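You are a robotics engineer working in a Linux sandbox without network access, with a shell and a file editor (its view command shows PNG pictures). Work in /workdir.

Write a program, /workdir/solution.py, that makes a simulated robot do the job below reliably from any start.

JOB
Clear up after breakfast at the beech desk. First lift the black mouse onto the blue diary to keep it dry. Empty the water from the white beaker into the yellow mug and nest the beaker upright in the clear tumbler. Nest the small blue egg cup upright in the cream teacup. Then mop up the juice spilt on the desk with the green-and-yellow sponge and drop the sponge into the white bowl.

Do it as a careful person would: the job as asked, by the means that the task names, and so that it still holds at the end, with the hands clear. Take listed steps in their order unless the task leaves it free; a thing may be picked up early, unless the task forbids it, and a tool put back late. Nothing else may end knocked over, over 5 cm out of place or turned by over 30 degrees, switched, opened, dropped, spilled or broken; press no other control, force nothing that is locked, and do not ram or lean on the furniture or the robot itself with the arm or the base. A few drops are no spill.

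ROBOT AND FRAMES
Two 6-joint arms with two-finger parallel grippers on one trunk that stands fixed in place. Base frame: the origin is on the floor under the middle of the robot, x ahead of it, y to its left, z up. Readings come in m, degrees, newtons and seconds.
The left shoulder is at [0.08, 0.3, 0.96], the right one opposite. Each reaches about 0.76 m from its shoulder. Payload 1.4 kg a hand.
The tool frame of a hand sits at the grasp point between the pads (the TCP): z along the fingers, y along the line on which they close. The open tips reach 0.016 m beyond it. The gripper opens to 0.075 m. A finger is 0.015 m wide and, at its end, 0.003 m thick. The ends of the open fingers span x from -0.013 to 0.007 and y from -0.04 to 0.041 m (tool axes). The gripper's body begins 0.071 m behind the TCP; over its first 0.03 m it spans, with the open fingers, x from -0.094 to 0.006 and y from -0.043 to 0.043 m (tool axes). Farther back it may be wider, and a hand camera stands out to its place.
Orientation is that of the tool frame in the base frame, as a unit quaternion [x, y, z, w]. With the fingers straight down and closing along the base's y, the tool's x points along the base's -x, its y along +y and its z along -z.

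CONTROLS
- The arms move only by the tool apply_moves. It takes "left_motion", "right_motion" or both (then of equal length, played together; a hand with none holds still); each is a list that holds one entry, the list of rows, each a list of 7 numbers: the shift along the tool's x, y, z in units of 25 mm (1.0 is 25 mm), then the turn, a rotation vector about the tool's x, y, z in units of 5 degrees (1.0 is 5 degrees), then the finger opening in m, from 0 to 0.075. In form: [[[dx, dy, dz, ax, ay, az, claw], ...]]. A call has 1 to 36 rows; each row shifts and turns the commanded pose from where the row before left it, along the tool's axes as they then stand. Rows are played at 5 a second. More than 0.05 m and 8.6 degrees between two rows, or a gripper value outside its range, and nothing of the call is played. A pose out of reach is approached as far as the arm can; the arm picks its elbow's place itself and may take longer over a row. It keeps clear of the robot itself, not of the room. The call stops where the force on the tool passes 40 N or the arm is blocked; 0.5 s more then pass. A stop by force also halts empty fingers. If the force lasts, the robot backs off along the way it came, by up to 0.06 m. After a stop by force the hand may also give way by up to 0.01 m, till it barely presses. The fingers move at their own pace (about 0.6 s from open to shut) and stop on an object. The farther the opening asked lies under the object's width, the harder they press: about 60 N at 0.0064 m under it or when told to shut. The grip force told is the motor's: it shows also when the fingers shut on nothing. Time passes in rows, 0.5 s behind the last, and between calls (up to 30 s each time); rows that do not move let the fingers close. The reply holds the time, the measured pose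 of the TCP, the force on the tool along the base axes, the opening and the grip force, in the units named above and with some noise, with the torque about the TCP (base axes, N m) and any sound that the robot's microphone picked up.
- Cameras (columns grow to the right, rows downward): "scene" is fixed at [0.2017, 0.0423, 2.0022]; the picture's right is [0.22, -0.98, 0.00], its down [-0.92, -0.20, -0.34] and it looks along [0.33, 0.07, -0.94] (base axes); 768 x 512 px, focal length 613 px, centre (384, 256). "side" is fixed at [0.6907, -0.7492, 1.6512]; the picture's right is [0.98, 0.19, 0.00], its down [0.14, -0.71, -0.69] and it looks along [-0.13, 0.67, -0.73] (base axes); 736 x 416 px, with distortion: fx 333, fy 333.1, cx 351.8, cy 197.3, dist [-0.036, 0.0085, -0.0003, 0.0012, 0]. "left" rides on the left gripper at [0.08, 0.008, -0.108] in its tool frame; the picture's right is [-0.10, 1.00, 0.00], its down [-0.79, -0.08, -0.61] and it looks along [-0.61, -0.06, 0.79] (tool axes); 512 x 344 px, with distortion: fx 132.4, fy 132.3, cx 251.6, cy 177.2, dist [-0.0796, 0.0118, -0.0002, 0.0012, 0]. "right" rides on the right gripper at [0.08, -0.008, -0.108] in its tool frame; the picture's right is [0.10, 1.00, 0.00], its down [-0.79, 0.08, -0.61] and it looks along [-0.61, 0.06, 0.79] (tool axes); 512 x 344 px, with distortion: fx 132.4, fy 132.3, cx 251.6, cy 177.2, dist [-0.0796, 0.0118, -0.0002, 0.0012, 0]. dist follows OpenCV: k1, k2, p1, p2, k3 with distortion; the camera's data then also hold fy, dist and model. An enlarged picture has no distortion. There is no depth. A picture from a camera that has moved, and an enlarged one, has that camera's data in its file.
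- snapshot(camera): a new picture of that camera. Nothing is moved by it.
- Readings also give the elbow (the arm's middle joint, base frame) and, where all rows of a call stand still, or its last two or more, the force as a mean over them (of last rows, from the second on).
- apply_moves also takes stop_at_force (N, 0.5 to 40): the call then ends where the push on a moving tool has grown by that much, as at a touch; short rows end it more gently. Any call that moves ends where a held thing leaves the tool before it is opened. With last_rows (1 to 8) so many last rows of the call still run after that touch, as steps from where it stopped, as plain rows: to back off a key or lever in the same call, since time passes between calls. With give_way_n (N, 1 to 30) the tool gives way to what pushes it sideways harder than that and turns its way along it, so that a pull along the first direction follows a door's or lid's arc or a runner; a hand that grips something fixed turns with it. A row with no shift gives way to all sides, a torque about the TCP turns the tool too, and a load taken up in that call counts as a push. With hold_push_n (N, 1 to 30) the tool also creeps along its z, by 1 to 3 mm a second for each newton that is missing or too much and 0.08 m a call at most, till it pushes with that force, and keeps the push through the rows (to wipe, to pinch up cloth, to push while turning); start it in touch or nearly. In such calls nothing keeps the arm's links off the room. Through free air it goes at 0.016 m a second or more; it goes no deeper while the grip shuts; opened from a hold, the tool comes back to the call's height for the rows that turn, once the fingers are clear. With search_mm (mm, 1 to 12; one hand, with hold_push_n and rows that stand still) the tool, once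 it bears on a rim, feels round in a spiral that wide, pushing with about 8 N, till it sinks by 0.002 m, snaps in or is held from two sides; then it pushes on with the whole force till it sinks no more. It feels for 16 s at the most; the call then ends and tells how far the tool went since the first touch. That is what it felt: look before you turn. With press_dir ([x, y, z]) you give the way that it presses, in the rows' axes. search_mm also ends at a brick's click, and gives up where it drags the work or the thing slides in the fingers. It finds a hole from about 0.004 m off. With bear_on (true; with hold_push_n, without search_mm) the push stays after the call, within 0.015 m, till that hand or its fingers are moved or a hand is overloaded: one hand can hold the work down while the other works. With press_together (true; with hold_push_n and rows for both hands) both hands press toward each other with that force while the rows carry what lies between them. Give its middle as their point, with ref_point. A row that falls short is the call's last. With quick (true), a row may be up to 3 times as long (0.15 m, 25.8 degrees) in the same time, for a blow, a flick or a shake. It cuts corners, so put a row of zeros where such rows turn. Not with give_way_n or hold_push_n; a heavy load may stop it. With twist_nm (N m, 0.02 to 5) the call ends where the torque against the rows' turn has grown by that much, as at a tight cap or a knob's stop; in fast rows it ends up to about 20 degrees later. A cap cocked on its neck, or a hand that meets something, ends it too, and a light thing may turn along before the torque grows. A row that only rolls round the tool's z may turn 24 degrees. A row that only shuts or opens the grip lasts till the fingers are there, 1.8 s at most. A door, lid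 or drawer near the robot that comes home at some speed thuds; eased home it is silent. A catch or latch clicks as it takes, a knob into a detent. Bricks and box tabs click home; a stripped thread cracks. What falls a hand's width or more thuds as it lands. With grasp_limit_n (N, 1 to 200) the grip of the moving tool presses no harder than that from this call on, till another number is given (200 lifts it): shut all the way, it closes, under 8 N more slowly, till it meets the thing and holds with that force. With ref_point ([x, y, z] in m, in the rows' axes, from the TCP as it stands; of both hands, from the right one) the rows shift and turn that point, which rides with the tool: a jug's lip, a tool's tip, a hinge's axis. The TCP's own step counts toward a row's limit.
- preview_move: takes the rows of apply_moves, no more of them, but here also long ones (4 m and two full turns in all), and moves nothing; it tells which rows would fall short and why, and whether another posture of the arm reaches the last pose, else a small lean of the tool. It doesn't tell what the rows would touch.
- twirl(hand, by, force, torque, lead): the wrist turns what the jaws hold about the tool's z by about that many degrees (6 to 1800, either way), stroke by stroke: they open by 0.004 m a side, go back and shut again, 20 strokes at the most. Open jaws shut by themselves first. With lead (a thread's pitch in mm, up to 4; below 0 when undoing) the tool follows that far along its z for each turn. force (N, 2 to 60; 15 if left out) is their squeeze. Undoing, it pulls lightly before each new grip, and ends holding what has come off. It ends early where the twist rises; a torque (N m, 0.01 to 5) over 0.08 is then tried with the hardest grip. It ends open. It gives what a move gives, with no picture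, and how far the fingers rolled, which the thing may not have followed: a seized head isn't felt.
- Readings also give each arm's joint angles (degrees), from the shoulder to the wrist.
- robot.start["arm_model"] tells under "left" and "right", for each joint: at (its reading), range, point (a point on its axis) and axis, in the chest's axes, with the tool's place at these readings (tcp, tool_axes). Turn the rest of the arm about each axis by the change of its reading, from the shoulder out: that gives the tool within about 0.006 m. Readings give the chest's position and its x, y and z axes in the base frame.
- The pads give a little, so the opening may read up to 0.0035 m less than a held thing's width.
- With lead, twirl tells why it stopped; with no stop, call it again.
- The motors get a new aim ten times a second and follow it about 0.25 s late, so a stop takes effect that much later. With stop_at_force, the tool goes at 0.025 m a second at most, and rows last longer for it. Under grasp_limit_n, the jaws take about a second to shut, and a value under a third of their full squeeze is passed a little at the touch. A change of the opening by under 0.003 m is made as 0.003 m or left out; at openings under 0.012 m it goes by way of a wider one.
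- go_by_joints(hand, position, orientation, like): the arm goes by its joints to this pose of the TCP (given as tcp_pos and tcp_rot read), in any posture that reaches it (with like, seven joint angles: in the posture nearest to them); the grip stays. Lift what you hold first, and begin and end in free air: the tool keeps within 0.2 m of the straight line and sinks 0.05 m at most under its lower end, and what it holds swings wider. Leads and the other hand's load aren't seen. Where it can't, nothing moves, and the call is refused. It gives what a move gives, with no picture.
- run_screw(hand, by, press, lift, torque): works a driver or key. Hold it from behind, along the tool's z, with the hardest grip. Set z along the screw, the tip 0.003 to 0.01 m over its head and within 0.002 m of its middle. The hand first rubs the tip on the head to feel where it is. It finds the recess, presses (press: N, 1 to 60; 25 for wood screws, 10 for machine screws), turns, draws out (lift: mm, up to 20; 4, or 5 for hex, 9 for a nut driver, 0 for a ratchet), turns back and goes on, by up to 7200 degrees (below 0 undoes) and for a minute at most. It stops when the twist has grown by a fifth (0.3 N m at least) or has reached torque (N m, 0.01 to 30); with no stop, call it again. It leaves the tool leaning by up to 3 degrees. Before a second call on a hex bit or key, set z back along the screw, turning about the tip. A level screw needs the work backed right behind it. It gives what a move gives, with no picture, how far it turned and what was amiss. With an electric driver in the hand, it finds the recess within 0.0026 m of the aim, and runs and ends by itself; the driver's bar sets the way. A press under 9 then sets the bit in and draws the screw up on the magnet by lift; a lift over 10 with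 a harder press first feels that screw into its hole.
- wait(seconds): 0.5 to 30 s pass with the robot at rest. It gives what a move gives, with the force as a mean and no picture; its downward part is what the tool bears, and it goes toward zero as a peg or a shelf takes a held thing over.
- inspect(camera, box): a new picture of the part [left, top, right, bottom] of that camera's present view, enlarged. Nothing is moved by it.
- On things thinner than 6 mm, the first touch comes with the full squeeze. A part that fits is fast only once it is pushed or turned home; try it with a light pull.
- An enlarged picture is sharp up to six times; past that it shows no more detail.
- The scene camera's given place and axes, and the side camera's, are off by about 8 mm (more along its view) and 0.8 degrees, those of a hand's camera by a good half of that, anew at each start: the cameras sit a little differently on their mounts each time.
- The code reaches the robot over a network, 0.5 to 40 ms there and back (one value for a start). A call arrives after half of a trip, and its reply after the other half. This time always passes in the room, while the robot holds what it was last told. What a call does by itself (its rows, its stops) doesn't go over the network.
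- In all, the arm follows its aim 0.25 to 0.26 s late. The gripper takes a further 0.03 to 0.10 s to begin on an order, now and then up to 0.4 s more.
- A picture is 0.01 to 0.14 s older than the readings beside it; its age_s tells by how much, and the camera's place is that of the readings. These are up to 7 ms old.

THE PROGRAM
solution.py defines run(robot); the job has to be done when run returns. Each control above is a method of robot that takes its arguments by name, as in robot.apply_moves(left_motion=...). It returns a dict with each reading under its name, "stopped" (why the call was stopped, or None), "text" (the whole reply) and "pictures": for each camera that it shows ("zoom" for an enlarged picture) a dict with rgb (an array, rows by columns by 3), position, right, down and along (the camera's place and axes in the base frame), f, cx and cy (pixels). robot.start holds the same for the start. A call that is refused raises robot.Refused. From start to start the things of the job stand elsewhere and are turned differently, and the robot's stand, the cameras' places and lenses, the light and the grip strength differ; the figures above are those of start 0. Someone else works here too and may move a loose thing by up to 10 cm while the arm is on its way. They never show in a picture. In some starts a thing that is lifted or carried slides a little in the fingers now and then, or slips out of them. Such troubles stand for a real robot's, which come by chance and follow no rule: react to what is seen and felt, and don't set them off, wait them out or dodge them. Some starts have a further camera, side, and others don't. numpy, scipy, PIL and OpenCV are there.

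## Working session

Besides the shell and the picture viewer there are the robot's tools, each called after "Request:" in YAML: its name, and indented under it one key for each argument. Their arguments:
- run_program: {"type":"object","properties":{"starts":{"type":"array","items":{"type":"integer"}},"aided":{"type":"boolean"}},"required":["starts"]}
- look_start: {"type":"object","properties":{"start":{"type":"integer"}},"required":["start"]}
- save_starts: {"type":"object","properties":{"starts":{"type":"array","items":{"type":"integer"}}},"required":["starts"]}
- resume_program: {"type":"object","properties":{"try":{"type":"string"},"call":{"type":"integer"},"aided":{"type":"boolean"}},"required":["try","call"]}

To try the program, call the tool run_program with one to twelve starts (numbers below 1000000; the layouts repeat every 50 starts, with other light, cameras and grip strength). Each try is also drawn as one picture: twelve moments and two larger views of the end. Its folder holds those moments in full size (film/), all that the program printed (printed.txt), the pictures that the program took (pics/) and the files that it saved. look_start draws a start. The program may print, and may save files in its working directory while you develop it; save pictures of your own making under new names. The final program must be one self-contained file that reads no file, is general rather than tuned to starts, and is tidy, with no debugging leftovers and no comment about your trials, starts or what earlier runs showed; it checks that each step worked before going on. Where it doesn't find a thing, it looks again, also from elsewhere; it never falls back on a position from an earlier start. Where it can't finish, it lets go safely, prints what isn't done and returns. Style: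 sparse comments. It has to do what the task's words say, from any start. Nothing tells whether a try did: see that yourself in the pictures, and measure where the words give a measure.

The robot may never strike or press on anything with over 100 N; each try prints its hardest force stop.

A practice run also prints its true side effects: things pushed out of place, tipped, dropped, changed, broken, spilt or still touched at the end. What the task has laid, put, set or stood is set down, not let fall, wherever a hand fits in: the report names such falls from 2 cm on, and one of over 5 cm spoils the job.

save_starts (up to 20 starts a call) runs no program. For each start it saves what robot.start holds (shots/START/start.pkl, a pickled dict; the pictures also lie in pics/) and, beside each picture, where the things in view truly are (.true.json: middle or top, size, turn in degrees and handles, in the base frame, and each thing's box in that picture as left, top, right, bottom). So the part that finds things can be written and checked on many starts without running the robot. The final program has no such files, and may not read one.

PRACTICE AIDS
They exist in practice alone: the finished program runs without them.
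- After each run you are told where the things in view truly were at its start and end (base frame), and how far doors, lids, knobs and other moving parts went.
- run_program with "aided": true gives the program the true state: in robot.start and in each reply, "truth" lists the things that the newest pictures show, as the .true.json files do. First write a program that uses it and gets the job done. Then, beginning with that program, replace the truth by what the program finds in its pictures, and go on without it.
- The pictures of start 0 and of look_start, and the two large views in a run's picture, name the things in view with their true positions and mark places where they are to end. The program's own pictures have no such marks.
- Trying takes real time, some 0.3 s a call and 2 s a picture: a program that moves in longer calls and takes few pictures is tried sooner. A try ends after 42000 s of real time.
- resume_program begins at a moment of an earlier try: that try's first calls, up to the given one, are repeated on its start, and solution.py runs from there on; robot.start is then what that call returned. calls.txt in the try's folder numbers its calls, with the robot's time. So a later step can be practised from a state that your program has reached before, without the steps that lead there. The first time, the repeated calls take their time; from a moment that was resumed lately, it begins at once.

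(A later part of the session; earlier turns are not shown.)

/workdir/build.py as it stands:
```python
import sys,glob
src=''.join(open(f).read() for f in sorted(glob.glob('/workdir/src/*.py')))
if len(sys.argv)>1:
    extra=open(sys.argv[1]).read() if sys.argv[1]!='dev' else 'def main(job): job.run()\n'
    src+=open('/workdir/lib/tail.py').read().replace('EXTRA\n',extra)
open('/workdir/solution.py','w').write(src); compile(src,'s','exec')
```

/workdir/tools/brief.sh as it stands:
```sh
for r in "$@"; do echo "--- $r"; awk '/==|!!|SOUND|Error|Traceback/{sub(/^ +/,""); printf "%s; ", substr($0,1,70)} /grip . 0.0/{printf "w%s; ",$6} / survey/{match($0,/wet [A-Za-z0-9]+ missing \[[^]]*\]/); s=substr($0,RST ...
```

```bash
cd /workdir; ls; ls runs | tail -12
```

```text
build.py
exp
lib
pics
runs
shots
solution.py
src
src_017
src_020
src_022
src_025
src_026
src_027
src_028
start0
tools
view
026_start139
027_start101
027_start107
027_start34
028_start107
028_start151
028_start158
028_start164
028_start168
028_start174
028_start182
028_start62
```

```bash
cd /workdir; export OMP_NUM_THREADS=1; sh tools/brief.sh runs/028_* 2>&1 | cut -c1-200 | head -200; python3 tools/ends.py runs/028_start*
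```

```text
--- runs/028_start107
[s001 wet 829]
24.2 grasp right mouse; w64.9; 38.0 put right diary; [s012 wet 829]
54.7 grasp left beaker; w62.3; 72.1 pour left ; 103.7 put left tumbler; [s026 wet 829]
119.7 grasp right egg cup; w46.9; 137.8 put right teacup; [s036 wet 829]
156.7 nudge left sponge; [s040 wet 829]
184.4 grasp left sponge; w35.9; 203.1 mop left ; 203.1 wipe left ; [s048 wet 0 missing ['sponge']]
234.7 put left bowl; [s052 wet 0]
--- runs/028_start151
[s001 wet 853]
24.5 nudge right mouse; [s007 wet 853]
43.7 grasp right mouse; w65.0; 59.9 put right diary; [s016 wet 853]
77.5 grasp left beaker; w63.1; 93.9 pour left ; 124.4 put left tumbler; [s032 wet 853]
141.4 grasp right egg cup; w47.9; 157.8 put right teacup; [s042 wet 853]
176.6 nudge left sponge; [s046 wet 853]
207.4 nudge left sponge; [s050 wet 853]
256.6 grasp left sponge; w38.0; 275.6 mop left ; 275.6 wipe left ; [s061 wet 0 missing ['sponge']]
316.7 put left bowl; [s065 wet 0]
--- runs/028_start158
[s001 wet 793]
23.2 grasp right mouse; w64.7; 37.4 put right diary; [s012 wet 821]
52.5 grasp left beaker; w62.4; 68.1 pour left ; 99.9 put left tumbler; [s025 wet 821]
116.8 grasp right egg cup; w48.0; 132.8 put right teacup; [s035 wet 829]
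151.8 grasp left sponge; w35.5; 172.4 mop left ; 172.4 wipe left ; [s044 wet 0 missing ['sponge']]
207.2 put left bowl; [s048 wet 0]
--- runs/028_start164
[s001 wet 853]
24.6 nudge right mouse; [s007 wet 845]
44.9 grasp right mouse; w64.6; 61.0 put right diary; [s016 wet 845]
77.0 grasp left beaker; w63.0; 92.5 pour left ; 124.2 put left tumbler; [s029 wet 845]
140.4 grasp right egg cup; w47.7; 156.7 put right teacup; [s039 wet 829]
179.0 nudge left sponge; [s043 wet 829]
209.8 grasp left sponge; w39.1; 228.4 mop left ; 228.4 wipe left ; [s053 wet 17 missing ['sponge']]
274.7 wipe left ; [s056 wet 0 missing ['sponge']]
292.0 put left bowl; [s059 wet 0]
--- runs/028_start168
[s001 wet 885]
23.4 nudge right mouse; [s007 wet 885]
42.7 grasp right mouse; w65.0; 57.8 put right diary; [s017 wet 885]
75.0 grasp left beaker; w62.5; 88.9 pour left ; 119.5 put left tumbler; [s031 wet 885]
137.2 grasp right egg cup; w46.9; 152.9 put right teacup; [s041 wet 885]
169.6 nudge left sponge; [s045 wet 885]
197.1 grasp left sponge; w37.2; 215.5 mop left ; 215.5 wipe left ; [s054 wet 0 missing ['sponge']]
249.0 put left bowl; [s058 wet 0]
--- runs/028_start174
[s001 wet 885]
25.9 grasp right mouse; w64.8; 40.0 put right diary; [s012 wet 885]
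55.9 grasp left beaker; w62.6; 71.8 pour left ; 103.4 put left tumbler; [s026 wet 885]
120.2 grasp right egg cup; w48.2; 138.3 put right teacup; [s036 wet 885]
157.0 grasp left sponge; w37.1; 178.6 mop left ; 178.6 wipe left ; [s046 wet 0 missing ['sponge']]
214.3 put left bowl; [s050 wet 0]
--- runs/028_start182
[s001 wet 829]
24.0 grasp right mouse; w64.7; 38.3 put right diary; [s012 wet 829]
53.7 grasp left beaker; w63.0; 69.0 pour left ; 100.6 put left tumbler; [s025 wet 829]
118.3 grasp right egg cup; w47.0; 134.3 put right teacup; [s034 wet 845]
152.5 nudge left sponge; [s038 wet 845]
181.2 grasp left sponge; w37.7; 200.7 mop left ; 200.7 wipe left ; [s047 wet 0 missing ['sponge']]
235.5 put left bowl; [s051 wet 0]
--- runs/028_start62
[s001 wet 845]
24.8 grasp right mouse; w64.7; 37.9 put right diary; [s012 wet 845]
53.0 grasp left beaker; w63.2; 68.9 pour left ; 100.4 put left tumbler; [s025 wet 853]
116.1 grasp right egg cup; w47.2; 131.6 put right teacup; [s035 wet 845]
150.2 grasp left sponge; w39.0; 169.6 mop left ; 169.6 wipe left ; [s045 wet 7 missing ['sponge']]
212.8 wipe left ; [s048 wet 0 missing ['sponge']]
230.4 put left bowl; [s052 wet 0]
```

View /workdir/view/a.png

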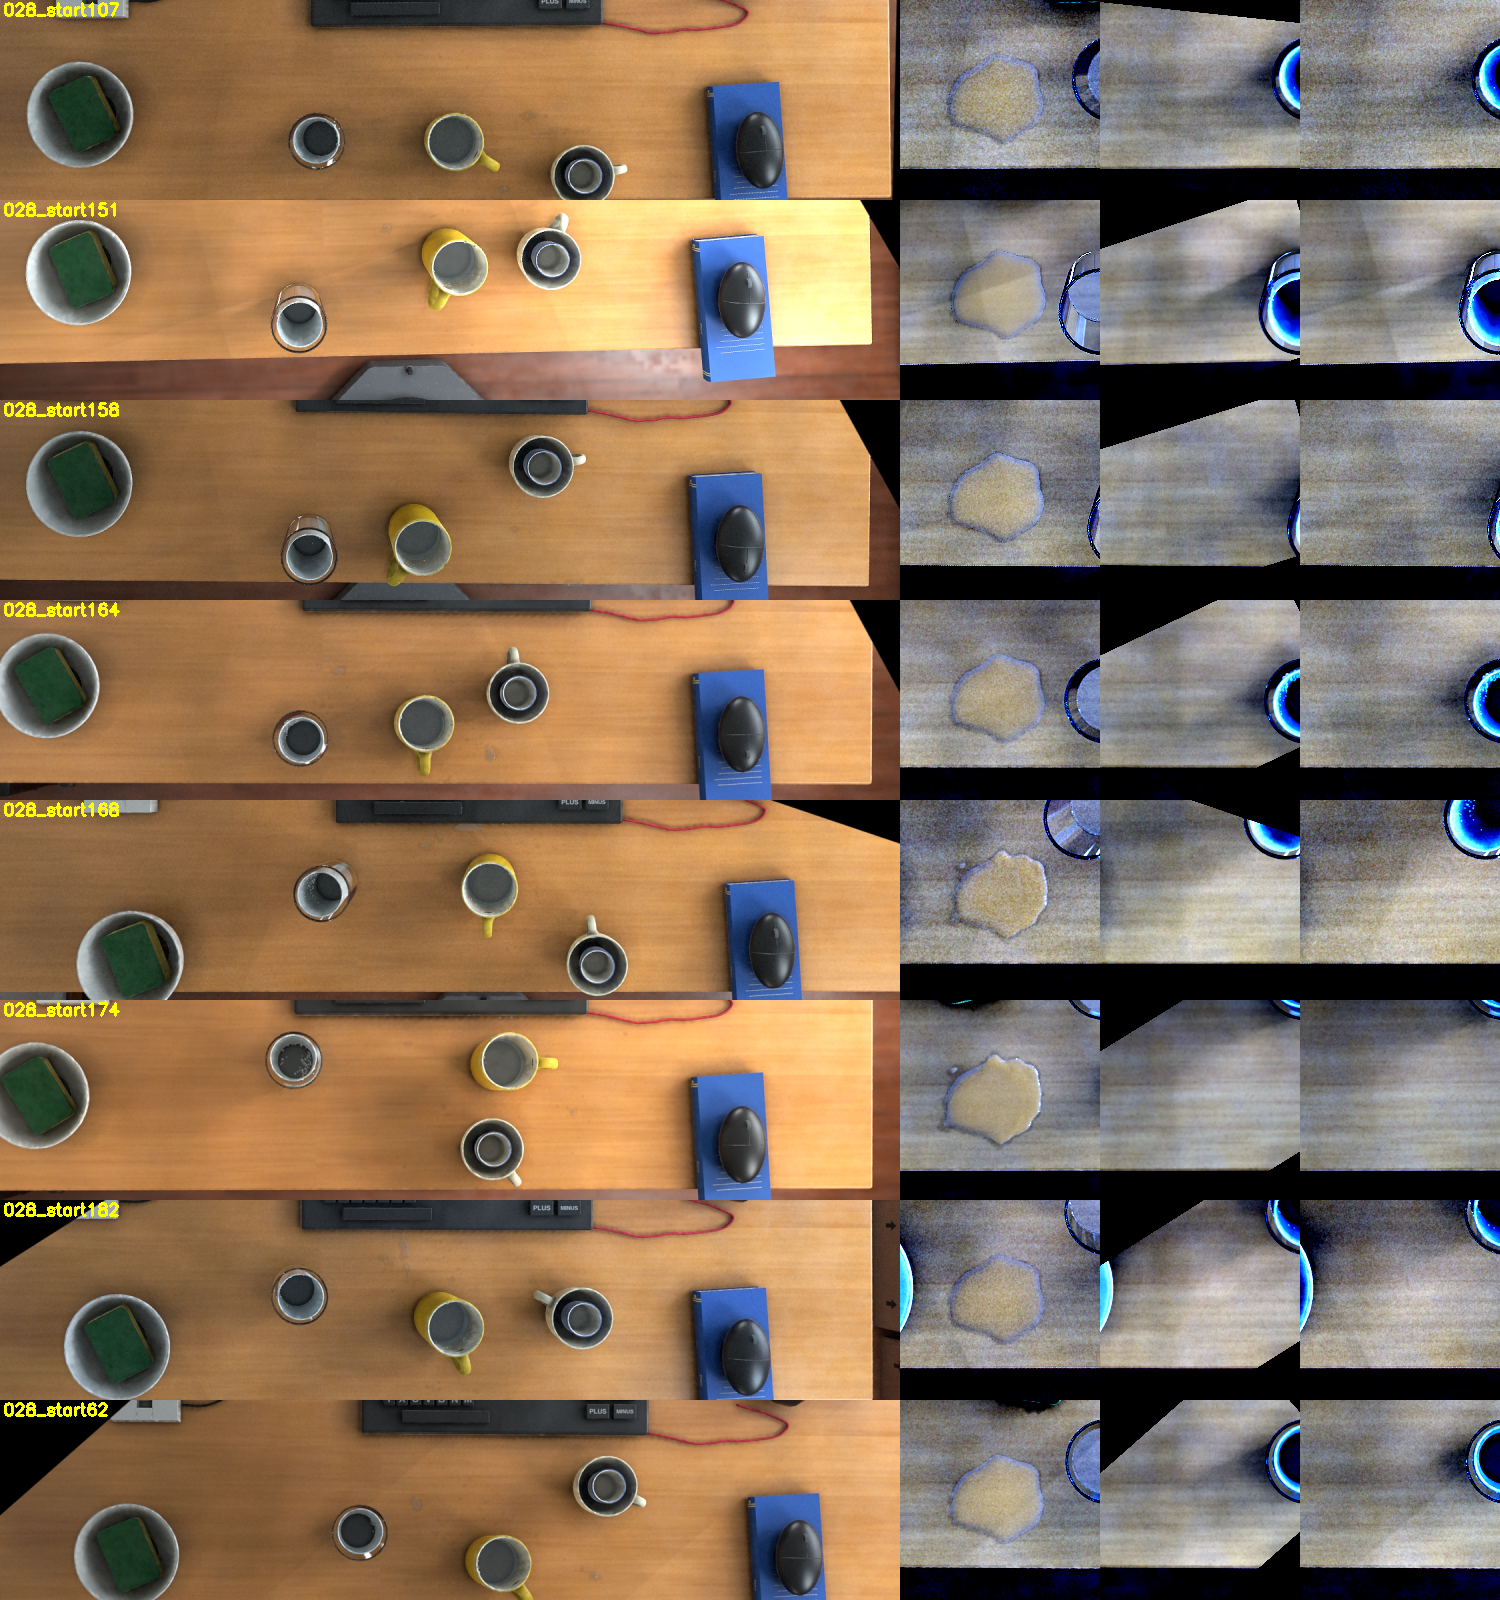

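```bash
cd /workdir; cat tools/ends.py; wc -l src/*.py; diff -r src src_028 && echo same
```

```text
"end state of runs from their pics/ folder (works for plain builds): plan view of the last survey + first/last crop of the puddle"
import sys,json,glob,os; sys.path.insert(0,'/workdir/lib')
from dev import *
def load(j):
    d=json.load(open(j)); d['rgb']=cv2.imread(j[:-4]+'png')[...,::-1]; return d
def surveys(run):
    out=[]
    for j in sorted(glob.glob(run+'/pics/*.json'),key=lambda f:int(os.path.basename(f).split('_')[0])):
        if 'true' in j or os.path.basename(j).startswith('000'): continue
        d=json.load(open(j))
        if j.endswith('_scene.json'): out.append([j])
        elif j.endswith('_zoom.json') and out and d['position'][2]>1.8 and d['along'][2]<-.85: out[-1].append(j)
    return out
def enh(im):
    m=np.median(im.reshape(-1,3),0); return np.clip(128+np.log((im+4)/(m+4))*420,0,255).astype(np.uint8)[...,::-1].copy()
rows=[]
start=lambda run:json.load(open(run+'/pics/000_scene.json'))
for run in sys.argv[1:]:
    S=surveys(run); cam=start(run); full=lambda j:{**cam,**load(j)}
    V=lambda s:[View(full(j)) for j in s]
    tiles=lambda vs:[v for v in vs if v.f<vs[0].f*3.2]
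    a=plan_view(tiles(V(S[0]))); b=plan_view(tiles(V(S[-1])))
    close=next(v for s in S[::-1] for vs in [V(s)] for v in vs if v.f>vs[0].f*5.8); close.raw=cv2.GaussianBlur(close.raw,(0,0),1.2)
    c=close.on_plane(close.size/2,DESK); u=np.round(a.project(c)).astype(int); h=100; cut=lambda v:np.pad(v.raw,((h,h),(h,h),(0,0)))[u[1]:u[1]+2*h,u[0]:u[0]+2*h]
    top=cv2.resize(np.clip(b.raw[150:450,130:1480]*1.35,0,255).astype(np.uint8)[...,::-1],(900,200),interpolation=cv2.INTER_AREA)
    im=np.hstack([top,enh(cut(a)),enh(cut(plan_view([close]))),enh(cut(b))]); cv2.putText(im,run[5:],(3,15),0,0.55,(0,255,255),2); rows.append(im)
cv2.imwrite('view/a.png',np.vstack(rows))
    67 src/a_base.py
   114 src/b_shapes.py
   301 src/c_view.py
   122 src/d_arm.py
   297 src/e_survey.py
   291 src/f_hand.py
   336 src/g_plan.py
   534 src/h_job.py
  2062 total
same
```

```bash
cd /workdir; python3 build.py; wc solution.py; grep -n "truth\|open(\|pickle\|imwrite\|/workdir\|import " solution.py; sed -n 1,420p solution.py
```

```text
  2062  12775 100711 solution.py
2:import contextlib
3:import copy
4:import functools
5:import itertools
7:import cv2
8:import numpy as np
9:from scipy.spatial.transform import Rotation
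"""Clears the breakfast desk: mouse onto diary, water into mug, cups nested, juice mopped up."""
import contextlib
import copy
import functools
import itertools

import cv2
import numpy as np
from scipy.spatial.transform import Rotation

DESK = 0.79
UP = np.array([0.0, 0.0, 1.0])


class Trouble(Exception):
    """A step did not work out and cannot go on as planned."""


class Hopeless(Trouble):
    """A step that is not worth another try."""


def unit(v):
    v = np.asarray(v, float)
    return v / (np.linalg.norm(v, axis=-1, keepdims=True) + 1e-12)


def norm(v):
    return np.linalg.norm(v, axis=-1)


def turn(vector):
    return Rotation.from_rotvec(vector).as_matrix()


def turn_of(matrix):
    return Rotation.from_matrix(matrix).as_rotvec()


def about(axis, degrees):
    a, i, j = np.radians(degrees), (axis + 1) % 3, (axis + 2) % 3
    R = np.zeros(np.shape(a) + (3, 3))
    R[..., axis, axis] = 1
    R[..., i, i] = R[..., j, j] = np.cos(a)
    R[..., j, i], R[..., i, j] = np.sin(a), -np.sin(a)
    return R


def level(degrees):
    a = np.radians(degrees)
    return np.stack([np.cos(a), np.sin(a), 0 * a], -1)


def bearing(v):
    return float(np.degrees(np.arctan2(v[1], v[0])))


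def wrap(degrees, period=360):
    return (degrees + period / 2) % period - period / 2


def ramp(x, low, high):
    return np.clip((x - low) / (high - low), 0, 1)


def grid(*axes):
    return [a.ravel() for a in np.meshgrid(*axes, indexing="ij")]


# ---------------------------------------------------------------- the things

def lathe(profile, n=72):
    ring = level(np.arange(n) * 360 / n)
    return np.concatenate([ring * r + UP * z for r, z in profile])


def slab(length, width, low, high, corner=0.0):
    arcs = [level(np.linspace(a, a + 90, 5)) * corner
            + np.sign(level(a + 45.0)) * [length / 2 - corner, width / 2 - corner, 0]
            for a in (0, 90, 180, 270)]
    edge = np.concatenate([np.r_[arc, np.linspace(arc[-1], after[0], 12)[1:-1]]
                           for arc, after in zip(arcs, arcs[1:] + arcs[:1])])
    return np.concatenate([edge + UP * z for z in (low, high)])


def pebble(length, width, middle, half_height):
    a = np.radians(np.linspace(-60, 88, 17))
    return lathe(zip(np.cos(a), middle + half_height * np.sin(a))) * [length / 2, width / 2, 1]


def fingertip(side):
    levels = [(0.016, -0.002, 0.0018), (0.015, -0.006, 0.0025), (0.012, -0.0102, 0.0032), (0.006, -0.0165, 0.0042),
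              (0.0, -0.021, 0.0052), (-0.008, -0.027, 0.007)]
    return np.array([point for z, far, thick in levels
                     for point in ([0.0045, 0, z], [0.0045, side * thick, z], [far, 0, z])])


PROFILES = {
    "beaker": [[(0.0268, 0.0), (0.0278, 0.003), (0.0322, 0.089), (0.0315, 0.09)]],
    "mug": [[(0.0355, 0.0), (0.0385, 0.006), (0.0395, 0.094), (0.0383, 0.095)]],
    "tumbler": [[(0.034, 0.0), (0.0398, 0.092)]],
    "egg cup": [[(0.012, 0.024), (0.018, 0.03), (0.0228, 0.04), (0.0248, 0.061), (0.0244, 0.062)],
                [(0.0208, 0.0), (0.02, 0.003), (0.0093, 0.012)]],
    "teacup": [[(0.0222, 0.0), (0.0315, 0.012), (0.0398, 0.028), (0.0424, 0.045), (0.0438, 0.061), (0.0428, 0.062)]],
    "bowl": [[(0.036, 0.0), (0.053, 0.016), (0.0655, 0.035), (0.0728, 0.052), (0.075, 0.067), (0.0738, 0.068)]],
}
PIECES = {name: [lathe(p) for p in parts] for name, parts in PROFILES.items()}
PIECES["mouse"] = [pebble(0.112, 0.065, 0.02, 0.019)]
PIECES["diary"] = [slab(0.21, 0.0992, 0.0, 0.02, 0.001)]
PIECES["sponge"] = [slab(0.093, 0.063, 0.0, 0.032, 0.007)]
PIECES["spot"] = [np.zeros((1, 3))]
PIECES["finger-"], PIECES["finger+"] = [fingertip(-1)], [fingertip(1)]
TUMBLER_RIM = 0.0385
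WALL = 0.003
HANDLE = {"mug": 0.078, "teacup": 0.07}
HUE = {"beaker": "white", "mug": "yellow", "tumbler": None, "egg cup": "blue", "teacup": "white", "bowl": "white",
       "mouse": "black", "diary": "blue", "sponge": "green", "finger-": "black", "finger+": "black"}
COLOUR = {**HUE, "mug": "yellow cup", "egg cup": "blue cup", "sponge": "foam"}


class Thing:
    """A thing's pose: the middle of its foot, and its axes."""

    def __init__(self, name, p, R=None):
        self.name = name
        self.p = np.array(p, float)
        self.R = np.eye(3) if R is None else np.array(R)
        self.height = max(piece[:, 2].max() for piece in PIECES[name])
        self.radius = max(norm(piece[:, :2]).max() for piece in PIECES[name])
        self.handle = None

    @property
    def yaw(self):
        return bearing(self.R[:, 0])

    @property
    def top(self):
        return self.p + self.R[:, 2] * self.height

    def pieces(self):
        return [piece @ self.R.T + self.p for piece in PIECES[self.name]]

    def handle_piece(self):
        if self.handle is None:
            return []
        corners = [[x, y, z] for x in (0.03, HANDLE[self.name]) for y in (-0.007, 0.007)
                   for z in (0.015, self.height - 0.005)]
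        return [corners @ about(2, self.handle).T + self.p]

    def moved(self, p=None, R=None, handle=True):
        twin = Thing(self.name, self.p if p is None else p, self.R if R is None else R)
        twin.handle = self.handle if handle else None
        return twin


def outside(*excess):
    """Distance from a block, given how far a point lies beyond each pair of its faces."""
    excess = np.stack(np.broadcast_arrays(*excess))
    return np.sqrt(np.sum(np.maximum(excess, 0) ** 2, 0)) + np.minimum(excess.max(0), 0)


def gap(thing, points, hollow=False):
    """How far the points are from a standing thing."""
    x, y, z = np.moveaxis((points - thing.p) @ thing.R, -1, 0)
    above = z - thing.height
    if thing.name not in PROFILES:
        a, b = PIECES[thing.name][0].max(0)[:2]
        if thing.name != "mouse":
            return outside(np.abs(x) - a, np.abs(y) - b, above)
        half = np.array([a, b, thing.height / 2])
        scaled = np.stack([x, y, np.maximum(z - half[2], 0)], -1) / half
        return norm(scaled) * (norm(scaled) - 1) / (norm(scaled / half) + 1e-9)
    radii, heights = np.array(PROFILES[thing.name][0]).T
    beyond = np.hypot(x, y) - (thing.radius if thing.name == "egg cup" else np.interp(z, heights, radii))
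    distance = outside(np.abs(beyond + WALL / 2) - WALL / 2 if hollow else beyond, above)
    if thing.handle is not None:
        x, y, _ = np.moveaxis((points - thing.p) @ about(2, thing.handle), -1, 0)
        reach = (HANDLE[thing.name] - thing.radius) / 2
        handle = outside(np.abs(x - thing.radius - reach) - reach, np.abs(y) - 0.007, above + 0.005)
        distance = np.minimum(distance, handle)
    return distance


# ---------------------------------------------------------------- pictures

class View:
    """An undistorted picture with its camera, and how much each pixel looks like each colour."""

    def __init__(self, picture):
        self.raw = picture["rgb"].astype(np.float32)
        self.rgb = cv2.GaussianBlur(self.raw, (0, 0), 0.7)
        self.size = np.array(self.rgb.shape[1::-1])
        self.f = float(picture["f"])
        self.centre = np.array([picture["cx"], picture["cy"]], float) - 0.5
        self.p = np.array(picture["position"], float)
        self.R = Rotation.from_matrix(np.array([picture[k] for k in ("right", "down", "along")]).T).as_matrix()
        self.hidden = np.zeros(self.rgb.shape[:2], np.float32)

    def like(self):
        return colours(self.rgb)

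    def tint(self):
        return np.log((self.rgb[..., 0] + 4) / (self.rgb[..., 2] + 4))

    def project(self, points):
        c = (points - self.p) @ self.R
        return c[..., :2] / np.maximum(c[..., 2:], 1e-3) * self.f + self.centre

    def depth(self, points):
        return (points - self.p) @ self.R[:, 2]

    def rays(self, uv):
        xy = (np.asarray(uv, float) - self.centre) / self.f
        return np.concatenate([xy, np.ones_like(xy[..., :1])], -1) @ self.R.T

    def on_plane(self, uv, z):
        rays = self.rays(uv)
        return self.p + rays * (z - self.p[2]) / rays[..., 2:]

    def within(self, uv, margin=0):
        return np.all((uv >= margin) & (uv <= self.size - 1 - margin), -1)

    def shift(self, by, rotation, pivot):
        self.p = pivot + rotation @ (self.p - pivot) + by
        self.R = rotation @ self.R


def sample(image, uv, outside=None):
    flat = np.ascontiguousarray(uv.reshape(-1, uv.shape[-2], 2) if uv.ndim > 2 else uv[None], np.float32)
    border = cv2.BORDER_REPLICATE if outside is None else cv2.BORDER_CONSTANT
    got = cv2.remap(image, flat, None, cv2.INTER_LINEAR, borderMode=border, borderValue=outside or 0)
    return got.reshape(uv.shape[:-1] + image.shape[2:])


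def disc(radius):
    return cv2.getStructuringElement(cv2.MORPH_ELLIPSE, (2 * radius + 1, 2 * radius + 1))


def colours(rgb):
    hue, sat, val = cv2.split(cv2.cvtColor(rgb / 255, cv2.COLOR_RGB2HSV))

    def band(low, high, soft):
        return ramp(hue, low - soft, low) * ramp(hue, high + soft, high)

    like = {
        "wood": band(22, 37, 5) * ramp(sat, 0.3, 0.42) * ramp(val, 0.1, 0.18),
        "yellow": band(45, 65, 5) * ramp(sat, 0.35, 0.55) * ramp(val, 0.08, 0.15),
        "blue": band(210, 245, 12) * ramp(sat, 0.25, 0.42) * ramp(val, 0.08, 0.16),
        "green": band(95, 170, 20) * ramp(sat, 0.22, 0.4) * ramp(val, 0.04, 0.09),
        "white": ramp(sat, 0.42, 0.28) * ramp(val, 0.14, 0.24),
    }
    like["foam"] = np.maximum(like["green"], like["yellow"])
    like["yellow cup"] = np.maximum(like["yellow"], 0.5 * like["white"])
    like["blue cup"] = np.maximum(like["blue"], 0.5 * like["white"])
    like["black"] = ramp(val, 0.36, 0.22) * np.maximum(ramp(sat, 0.5, 0.35), ramp(val, 0.16, 0.1))
    return {k: v.astype(np.float32) for k, v in like.items()}


def hull_of(view, points):
    points = points[view.depth(points) > 0.01]
    if len(points) < 6:
        return None
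    uv = view.project(points)
    order = cv2.convexHull(uv.astype(np.float32), returnPoints=False)[:, 0]
    return (points[order], uv[order]) if len(order) > 2 else None


def paint(view, mask, points):
    hull = hull_of(view, points)
    if hull:
        cv2.fillConvexPoly(mask, np.round(np.clip(hull[1], -8000, 8000) * 4).astype(np.int32), 1, shift=2)


def outline(view, thing, spacing=5.0):
    """Points on a thing's silhouette within the picture, with their outward normals there."""
    hulls = [h for h in (hull_of(view, piece) for piece in thing.pieces()) if h]
    points, normals = [np.zeros((0, 3))], [np.zeros((0, 2))]
    for k, (X, uv) in enumerate(hulls):
        side = np.roll(uv, -1, 0) - uv
        along = np.r_[0, np.cumsum(norm(side))]
        at = np.arange(0.5, along[-1], max(along[-1] / 600, spacing))
        i = np.searchsorted(along, at) - 1
        t = (at - along[i]) / (along[i + 1] - along[i])
        A, B = X[i], np.roll(X, -1, 0)[i]
        t = (t * view.depth(A) / (t * view.depth(A) + (1 - t) * view.depth(B)))[:, None]
        P = A * (1 - t) + B * t
        keep = view.within(view.project(P), 4) & (view.depth(P) > 0.03)
        if thing.name.startswith("finger"):
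            keep &= P[:, 2] > -0.007
        if len(hulls) == 2:
            other = hulls[1 - k][1].astype(np.float32)
            keep &= np.array([cv2.pointPolygonTest(other, tuple(u), True) < -3 for u in view.project(P).tolist()], bool)
            height = (P - thing.p) @ thing.R[:, 2]
            keep &= np.abs(height - 0.02) > 0.0095
        points.append(P[keep])
        normals.append(unit(side[i][keep][:, ::-1] * [1, -1]))
    return np.concatenate(points), np.concatenate(normals)


def clear_outlines(view, things, only=None):
    """The outlines without what nearer things or the robot hide."""
    mask = view.hidden.copy()
    found = {}
    for thing in sorted(things, key=lambda t: (t.name == "diary", norm((t.p + t.top) / 2 - view.p))):
        for piece in thing.handle_piece():
            paint(view, mask, piece)
        P, n = outline(view, thing) if only in (None, thing.name) else ((), ())
        if len(P):
            uv = view.project(P)
            free = sample(mask, np.stack([uv - 3 * n, uv + 4 * n])).max(0) < 0.5
            if free.sum() > 7:
                found[thing.name] = P[free], n[free]
        if thing.name != "tumbler":
            for piece in thing.pieces():
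                paint(view, mask, piece)
    return found


def edge_offsets(view, uv, normals, colour, reach):
    """How far along each normal the thing's edge lies, and how plain it is."""
    step = max(1.0, reach / 16)
    s = np.arange(-np.ceil(reach / step) - 4, np.ceil(reach / step) + 5) * step
    line = uv[:, None] + normals[:, None] * s[None, :, None]
    sideways = normals[:, None, ::-1] * [1, -1]
    rgb = sum(sample(view.rgb, line + sideways * k) for k in (-1.5, 0, 1.5)) / 3
    change = norm(rgb[:, 2:] - rgb[:, :-2]) / (0.25 * norm(rgb[:, 2:] + rgb[:, :-2]) + 40)
    like = sample(view.like[colour], line)
    inner = (like[:, :-8] + like[:, 1:-7] + like[:, 2:-6]) / 3
    outer = (like[:, 8:] + like[:, 7:-1] + like[:, 6:-2]) / 3
    middle = change[:, 3:-3]
    peak = (middle >= change[:, 2:-4]) & (middle >= change[:, 4:-2])
    plain = np.minimum(middle / 0.2, 1) * (0.25 + 0.75 * inner) * (1 - 0.6 * outer) * peak
    best = np.argmax(plain * np.exp(-0.7 * (s[4:-4] / reach) ** 2) * (1 + 0.2 * middle), 1)
    i = np.arange(len(uv))
    a, b, c = change[i, best + 2], change[i, best + 3], change[i, best + 4]
    fine = np.clip(0.5 * (a - c) / np.minimum(a - 2 * b + c, -1e-6), -0.5, 0.5)
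    return s[best + 4] + fine * step, plain[i, best]


def slopes(view, points, normals):
    """Change of the picture place along the normal for a shift of each point."""
    c = (points - view.p) @ view.R
    g = np.c_[normals, -np.sum(normals * c[:, :2], 1) / c[:, 2]] * view.f / c[:, 2:]
    return g @ view.R.T


def tumbler_lines(view, thing):
    """Points on the glass's dark rim, with their normals in the picture."""
    ring = level(np.arange(0, 360, 4.0))
    P = thing.top + ring * TUMBLER_RIM - UP * 0.0008
    uv = view.project(P)
    n = unit((view.project(P + np.cross(UP, ring) * 0.001) - uv)[:, ::-1] * [1, -1])
    keep = view.within(uv, 4) & (view.depth(P) > 0.03)
    if keep.any():
        keep &= sample(view.hidden, uv) < 0.5
    return P[keep], n[keep]


def line_offsets(view, uv, normals, width, reach):
    """How far along each normal a thin line lies, dark or glinting, and how plain it is."""
    half = int(np.clip(round(0.5 * width + 1.5), 2, 8))
    s = np.arange(-np.ceil(reach) - half - 1, np.ceil(reach) + half + 2)
    line = uv[:, None] + normals[:, None] * s[None, :, None]
    sideways = normals[:, None, ::-1] * [1, -1]
    rgb = sum(sample(view.rgb, line + sideways * k) for k in (-1.5, 0, 1.5)) / 3
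    before, here, after = rgb[:, :-2 * half], rgb[:, half:-half], rgb[:, 2 * half:]
    ridge = np.sum((here - before) * (here - after), -1)
    ridge = np.sqrt(np.maximum(ridge, 0)) / (0.25 * norm(before + after) + 40)
    ridge = cv2.GaussianBlur(ridge, (5, 1), 0.3 * half)
    peak = (ridge[:, 1:-1] >= ridge[:, :-2]) & (ridge[:, 1:-1] >= ridge[:, 2:])
    at = s[half + 1:-half - 1]
    best = np.argmax(ridge[:, 1:-1] * peak * np.exp(-0.7 * (at / reach) ** 2), 1)
    i = np.arange(len(uv))
    a, b, c = ridge[i, best], ridge[i, best + 1], ridge[i, best + 2]
    fine = np.clip(0.5 * (a - c) / np.minimum(a - 2 * b + c, -1e-6), -0.5, 0.5)
    return at[best] + fine, np.minimum(b / 0.2, 1) * peak[i, best]


def measure(view, things, reach, only=None):
    """For each thing in sight: outline points, their slopes, edge offsets and plainness."""
    found = {}
    for name, (P, n) in clear_outlines(view, things, only).items():
        if name != "tumbler":
            found[name] = (P, slopes(view, P, n), *edge_offsets(view, view.project(P), n, COLOUR[name], reach))
    for thing in things:
        from_above = view.p[2] > thing.top[2] + 0.3 * norm((view.p - thing.p)[:2])
        if thing.name == "tumbler" and only in (None, "tumbler") and from_above:
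            P, n = tumbler_lines(view, thing)
            if len(P) > 7:
                width = 0.0025 * view.f / view.depth(thing.top)
                found[thing.name] = (P, slopes(view, P, n), *line_offsets(view, view.project(P), n, width, reach))
    return found


def search(view, things, camera, pivot):
    """The shift and turn of the view that best lays the things on their colours."""
    groups = []
    for name, (P, n) in clear_outlines(view, things).items():
        if COLOUR[name]:
            pick = np.linspace(0, len(P) - 1, min(len(P), 36)).astype(int)
            pixel = (n[pick] @ view.R[:, :2].T) * (view.depth(P[pick]) / view.f)[:, None]
            groups.append((COLOUR[name], P[pick], pixel, min(len(P) / 40, 1.0)))
    best = np.zeros(6)
    if not groups:
        return best
    random = np.random.default_rng(0)
    inverse, spread, middle = np.linalg.inv(camera), camera * 1.5, best
    for blur, count in ((7, 1500), (5, 700), (4, 500), (3, 400), (2, 400), (1.5, 300)):
        tries = np.r_[[best, np.zeros(6)], random.multivariate_normal(middle, spread, count)]
        rotations = turn(tries[:, 3:]) @ view.R
        places = pivot + turn(tries[:, 3:]) @ (view.p - pivot) + tries[:, :3]
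        score = -0.012 * np.sum(tries @ inverse * tries, 1)
        maps = {c: cv2.GaussianBlur(view.like[c], (0, 0), blur) for c in {g[0] for g in groups}}
        for colour, P, pixel, weight in groups:
            c = (np.r_[P - pixel * (blur + 1), P + pixel * (blur + 1)] - places[:, None]) @ rotations
            like = sample(maps[colour], c[..., :2] / np.maximum(c[..., 2:], 1e-3) * view.f + view.centre)
            score += weight * (like[:, :len(P)] - like[:, len(P):]).mean(1)
        elite = tries[np.argsort(-score)[:30]]
```

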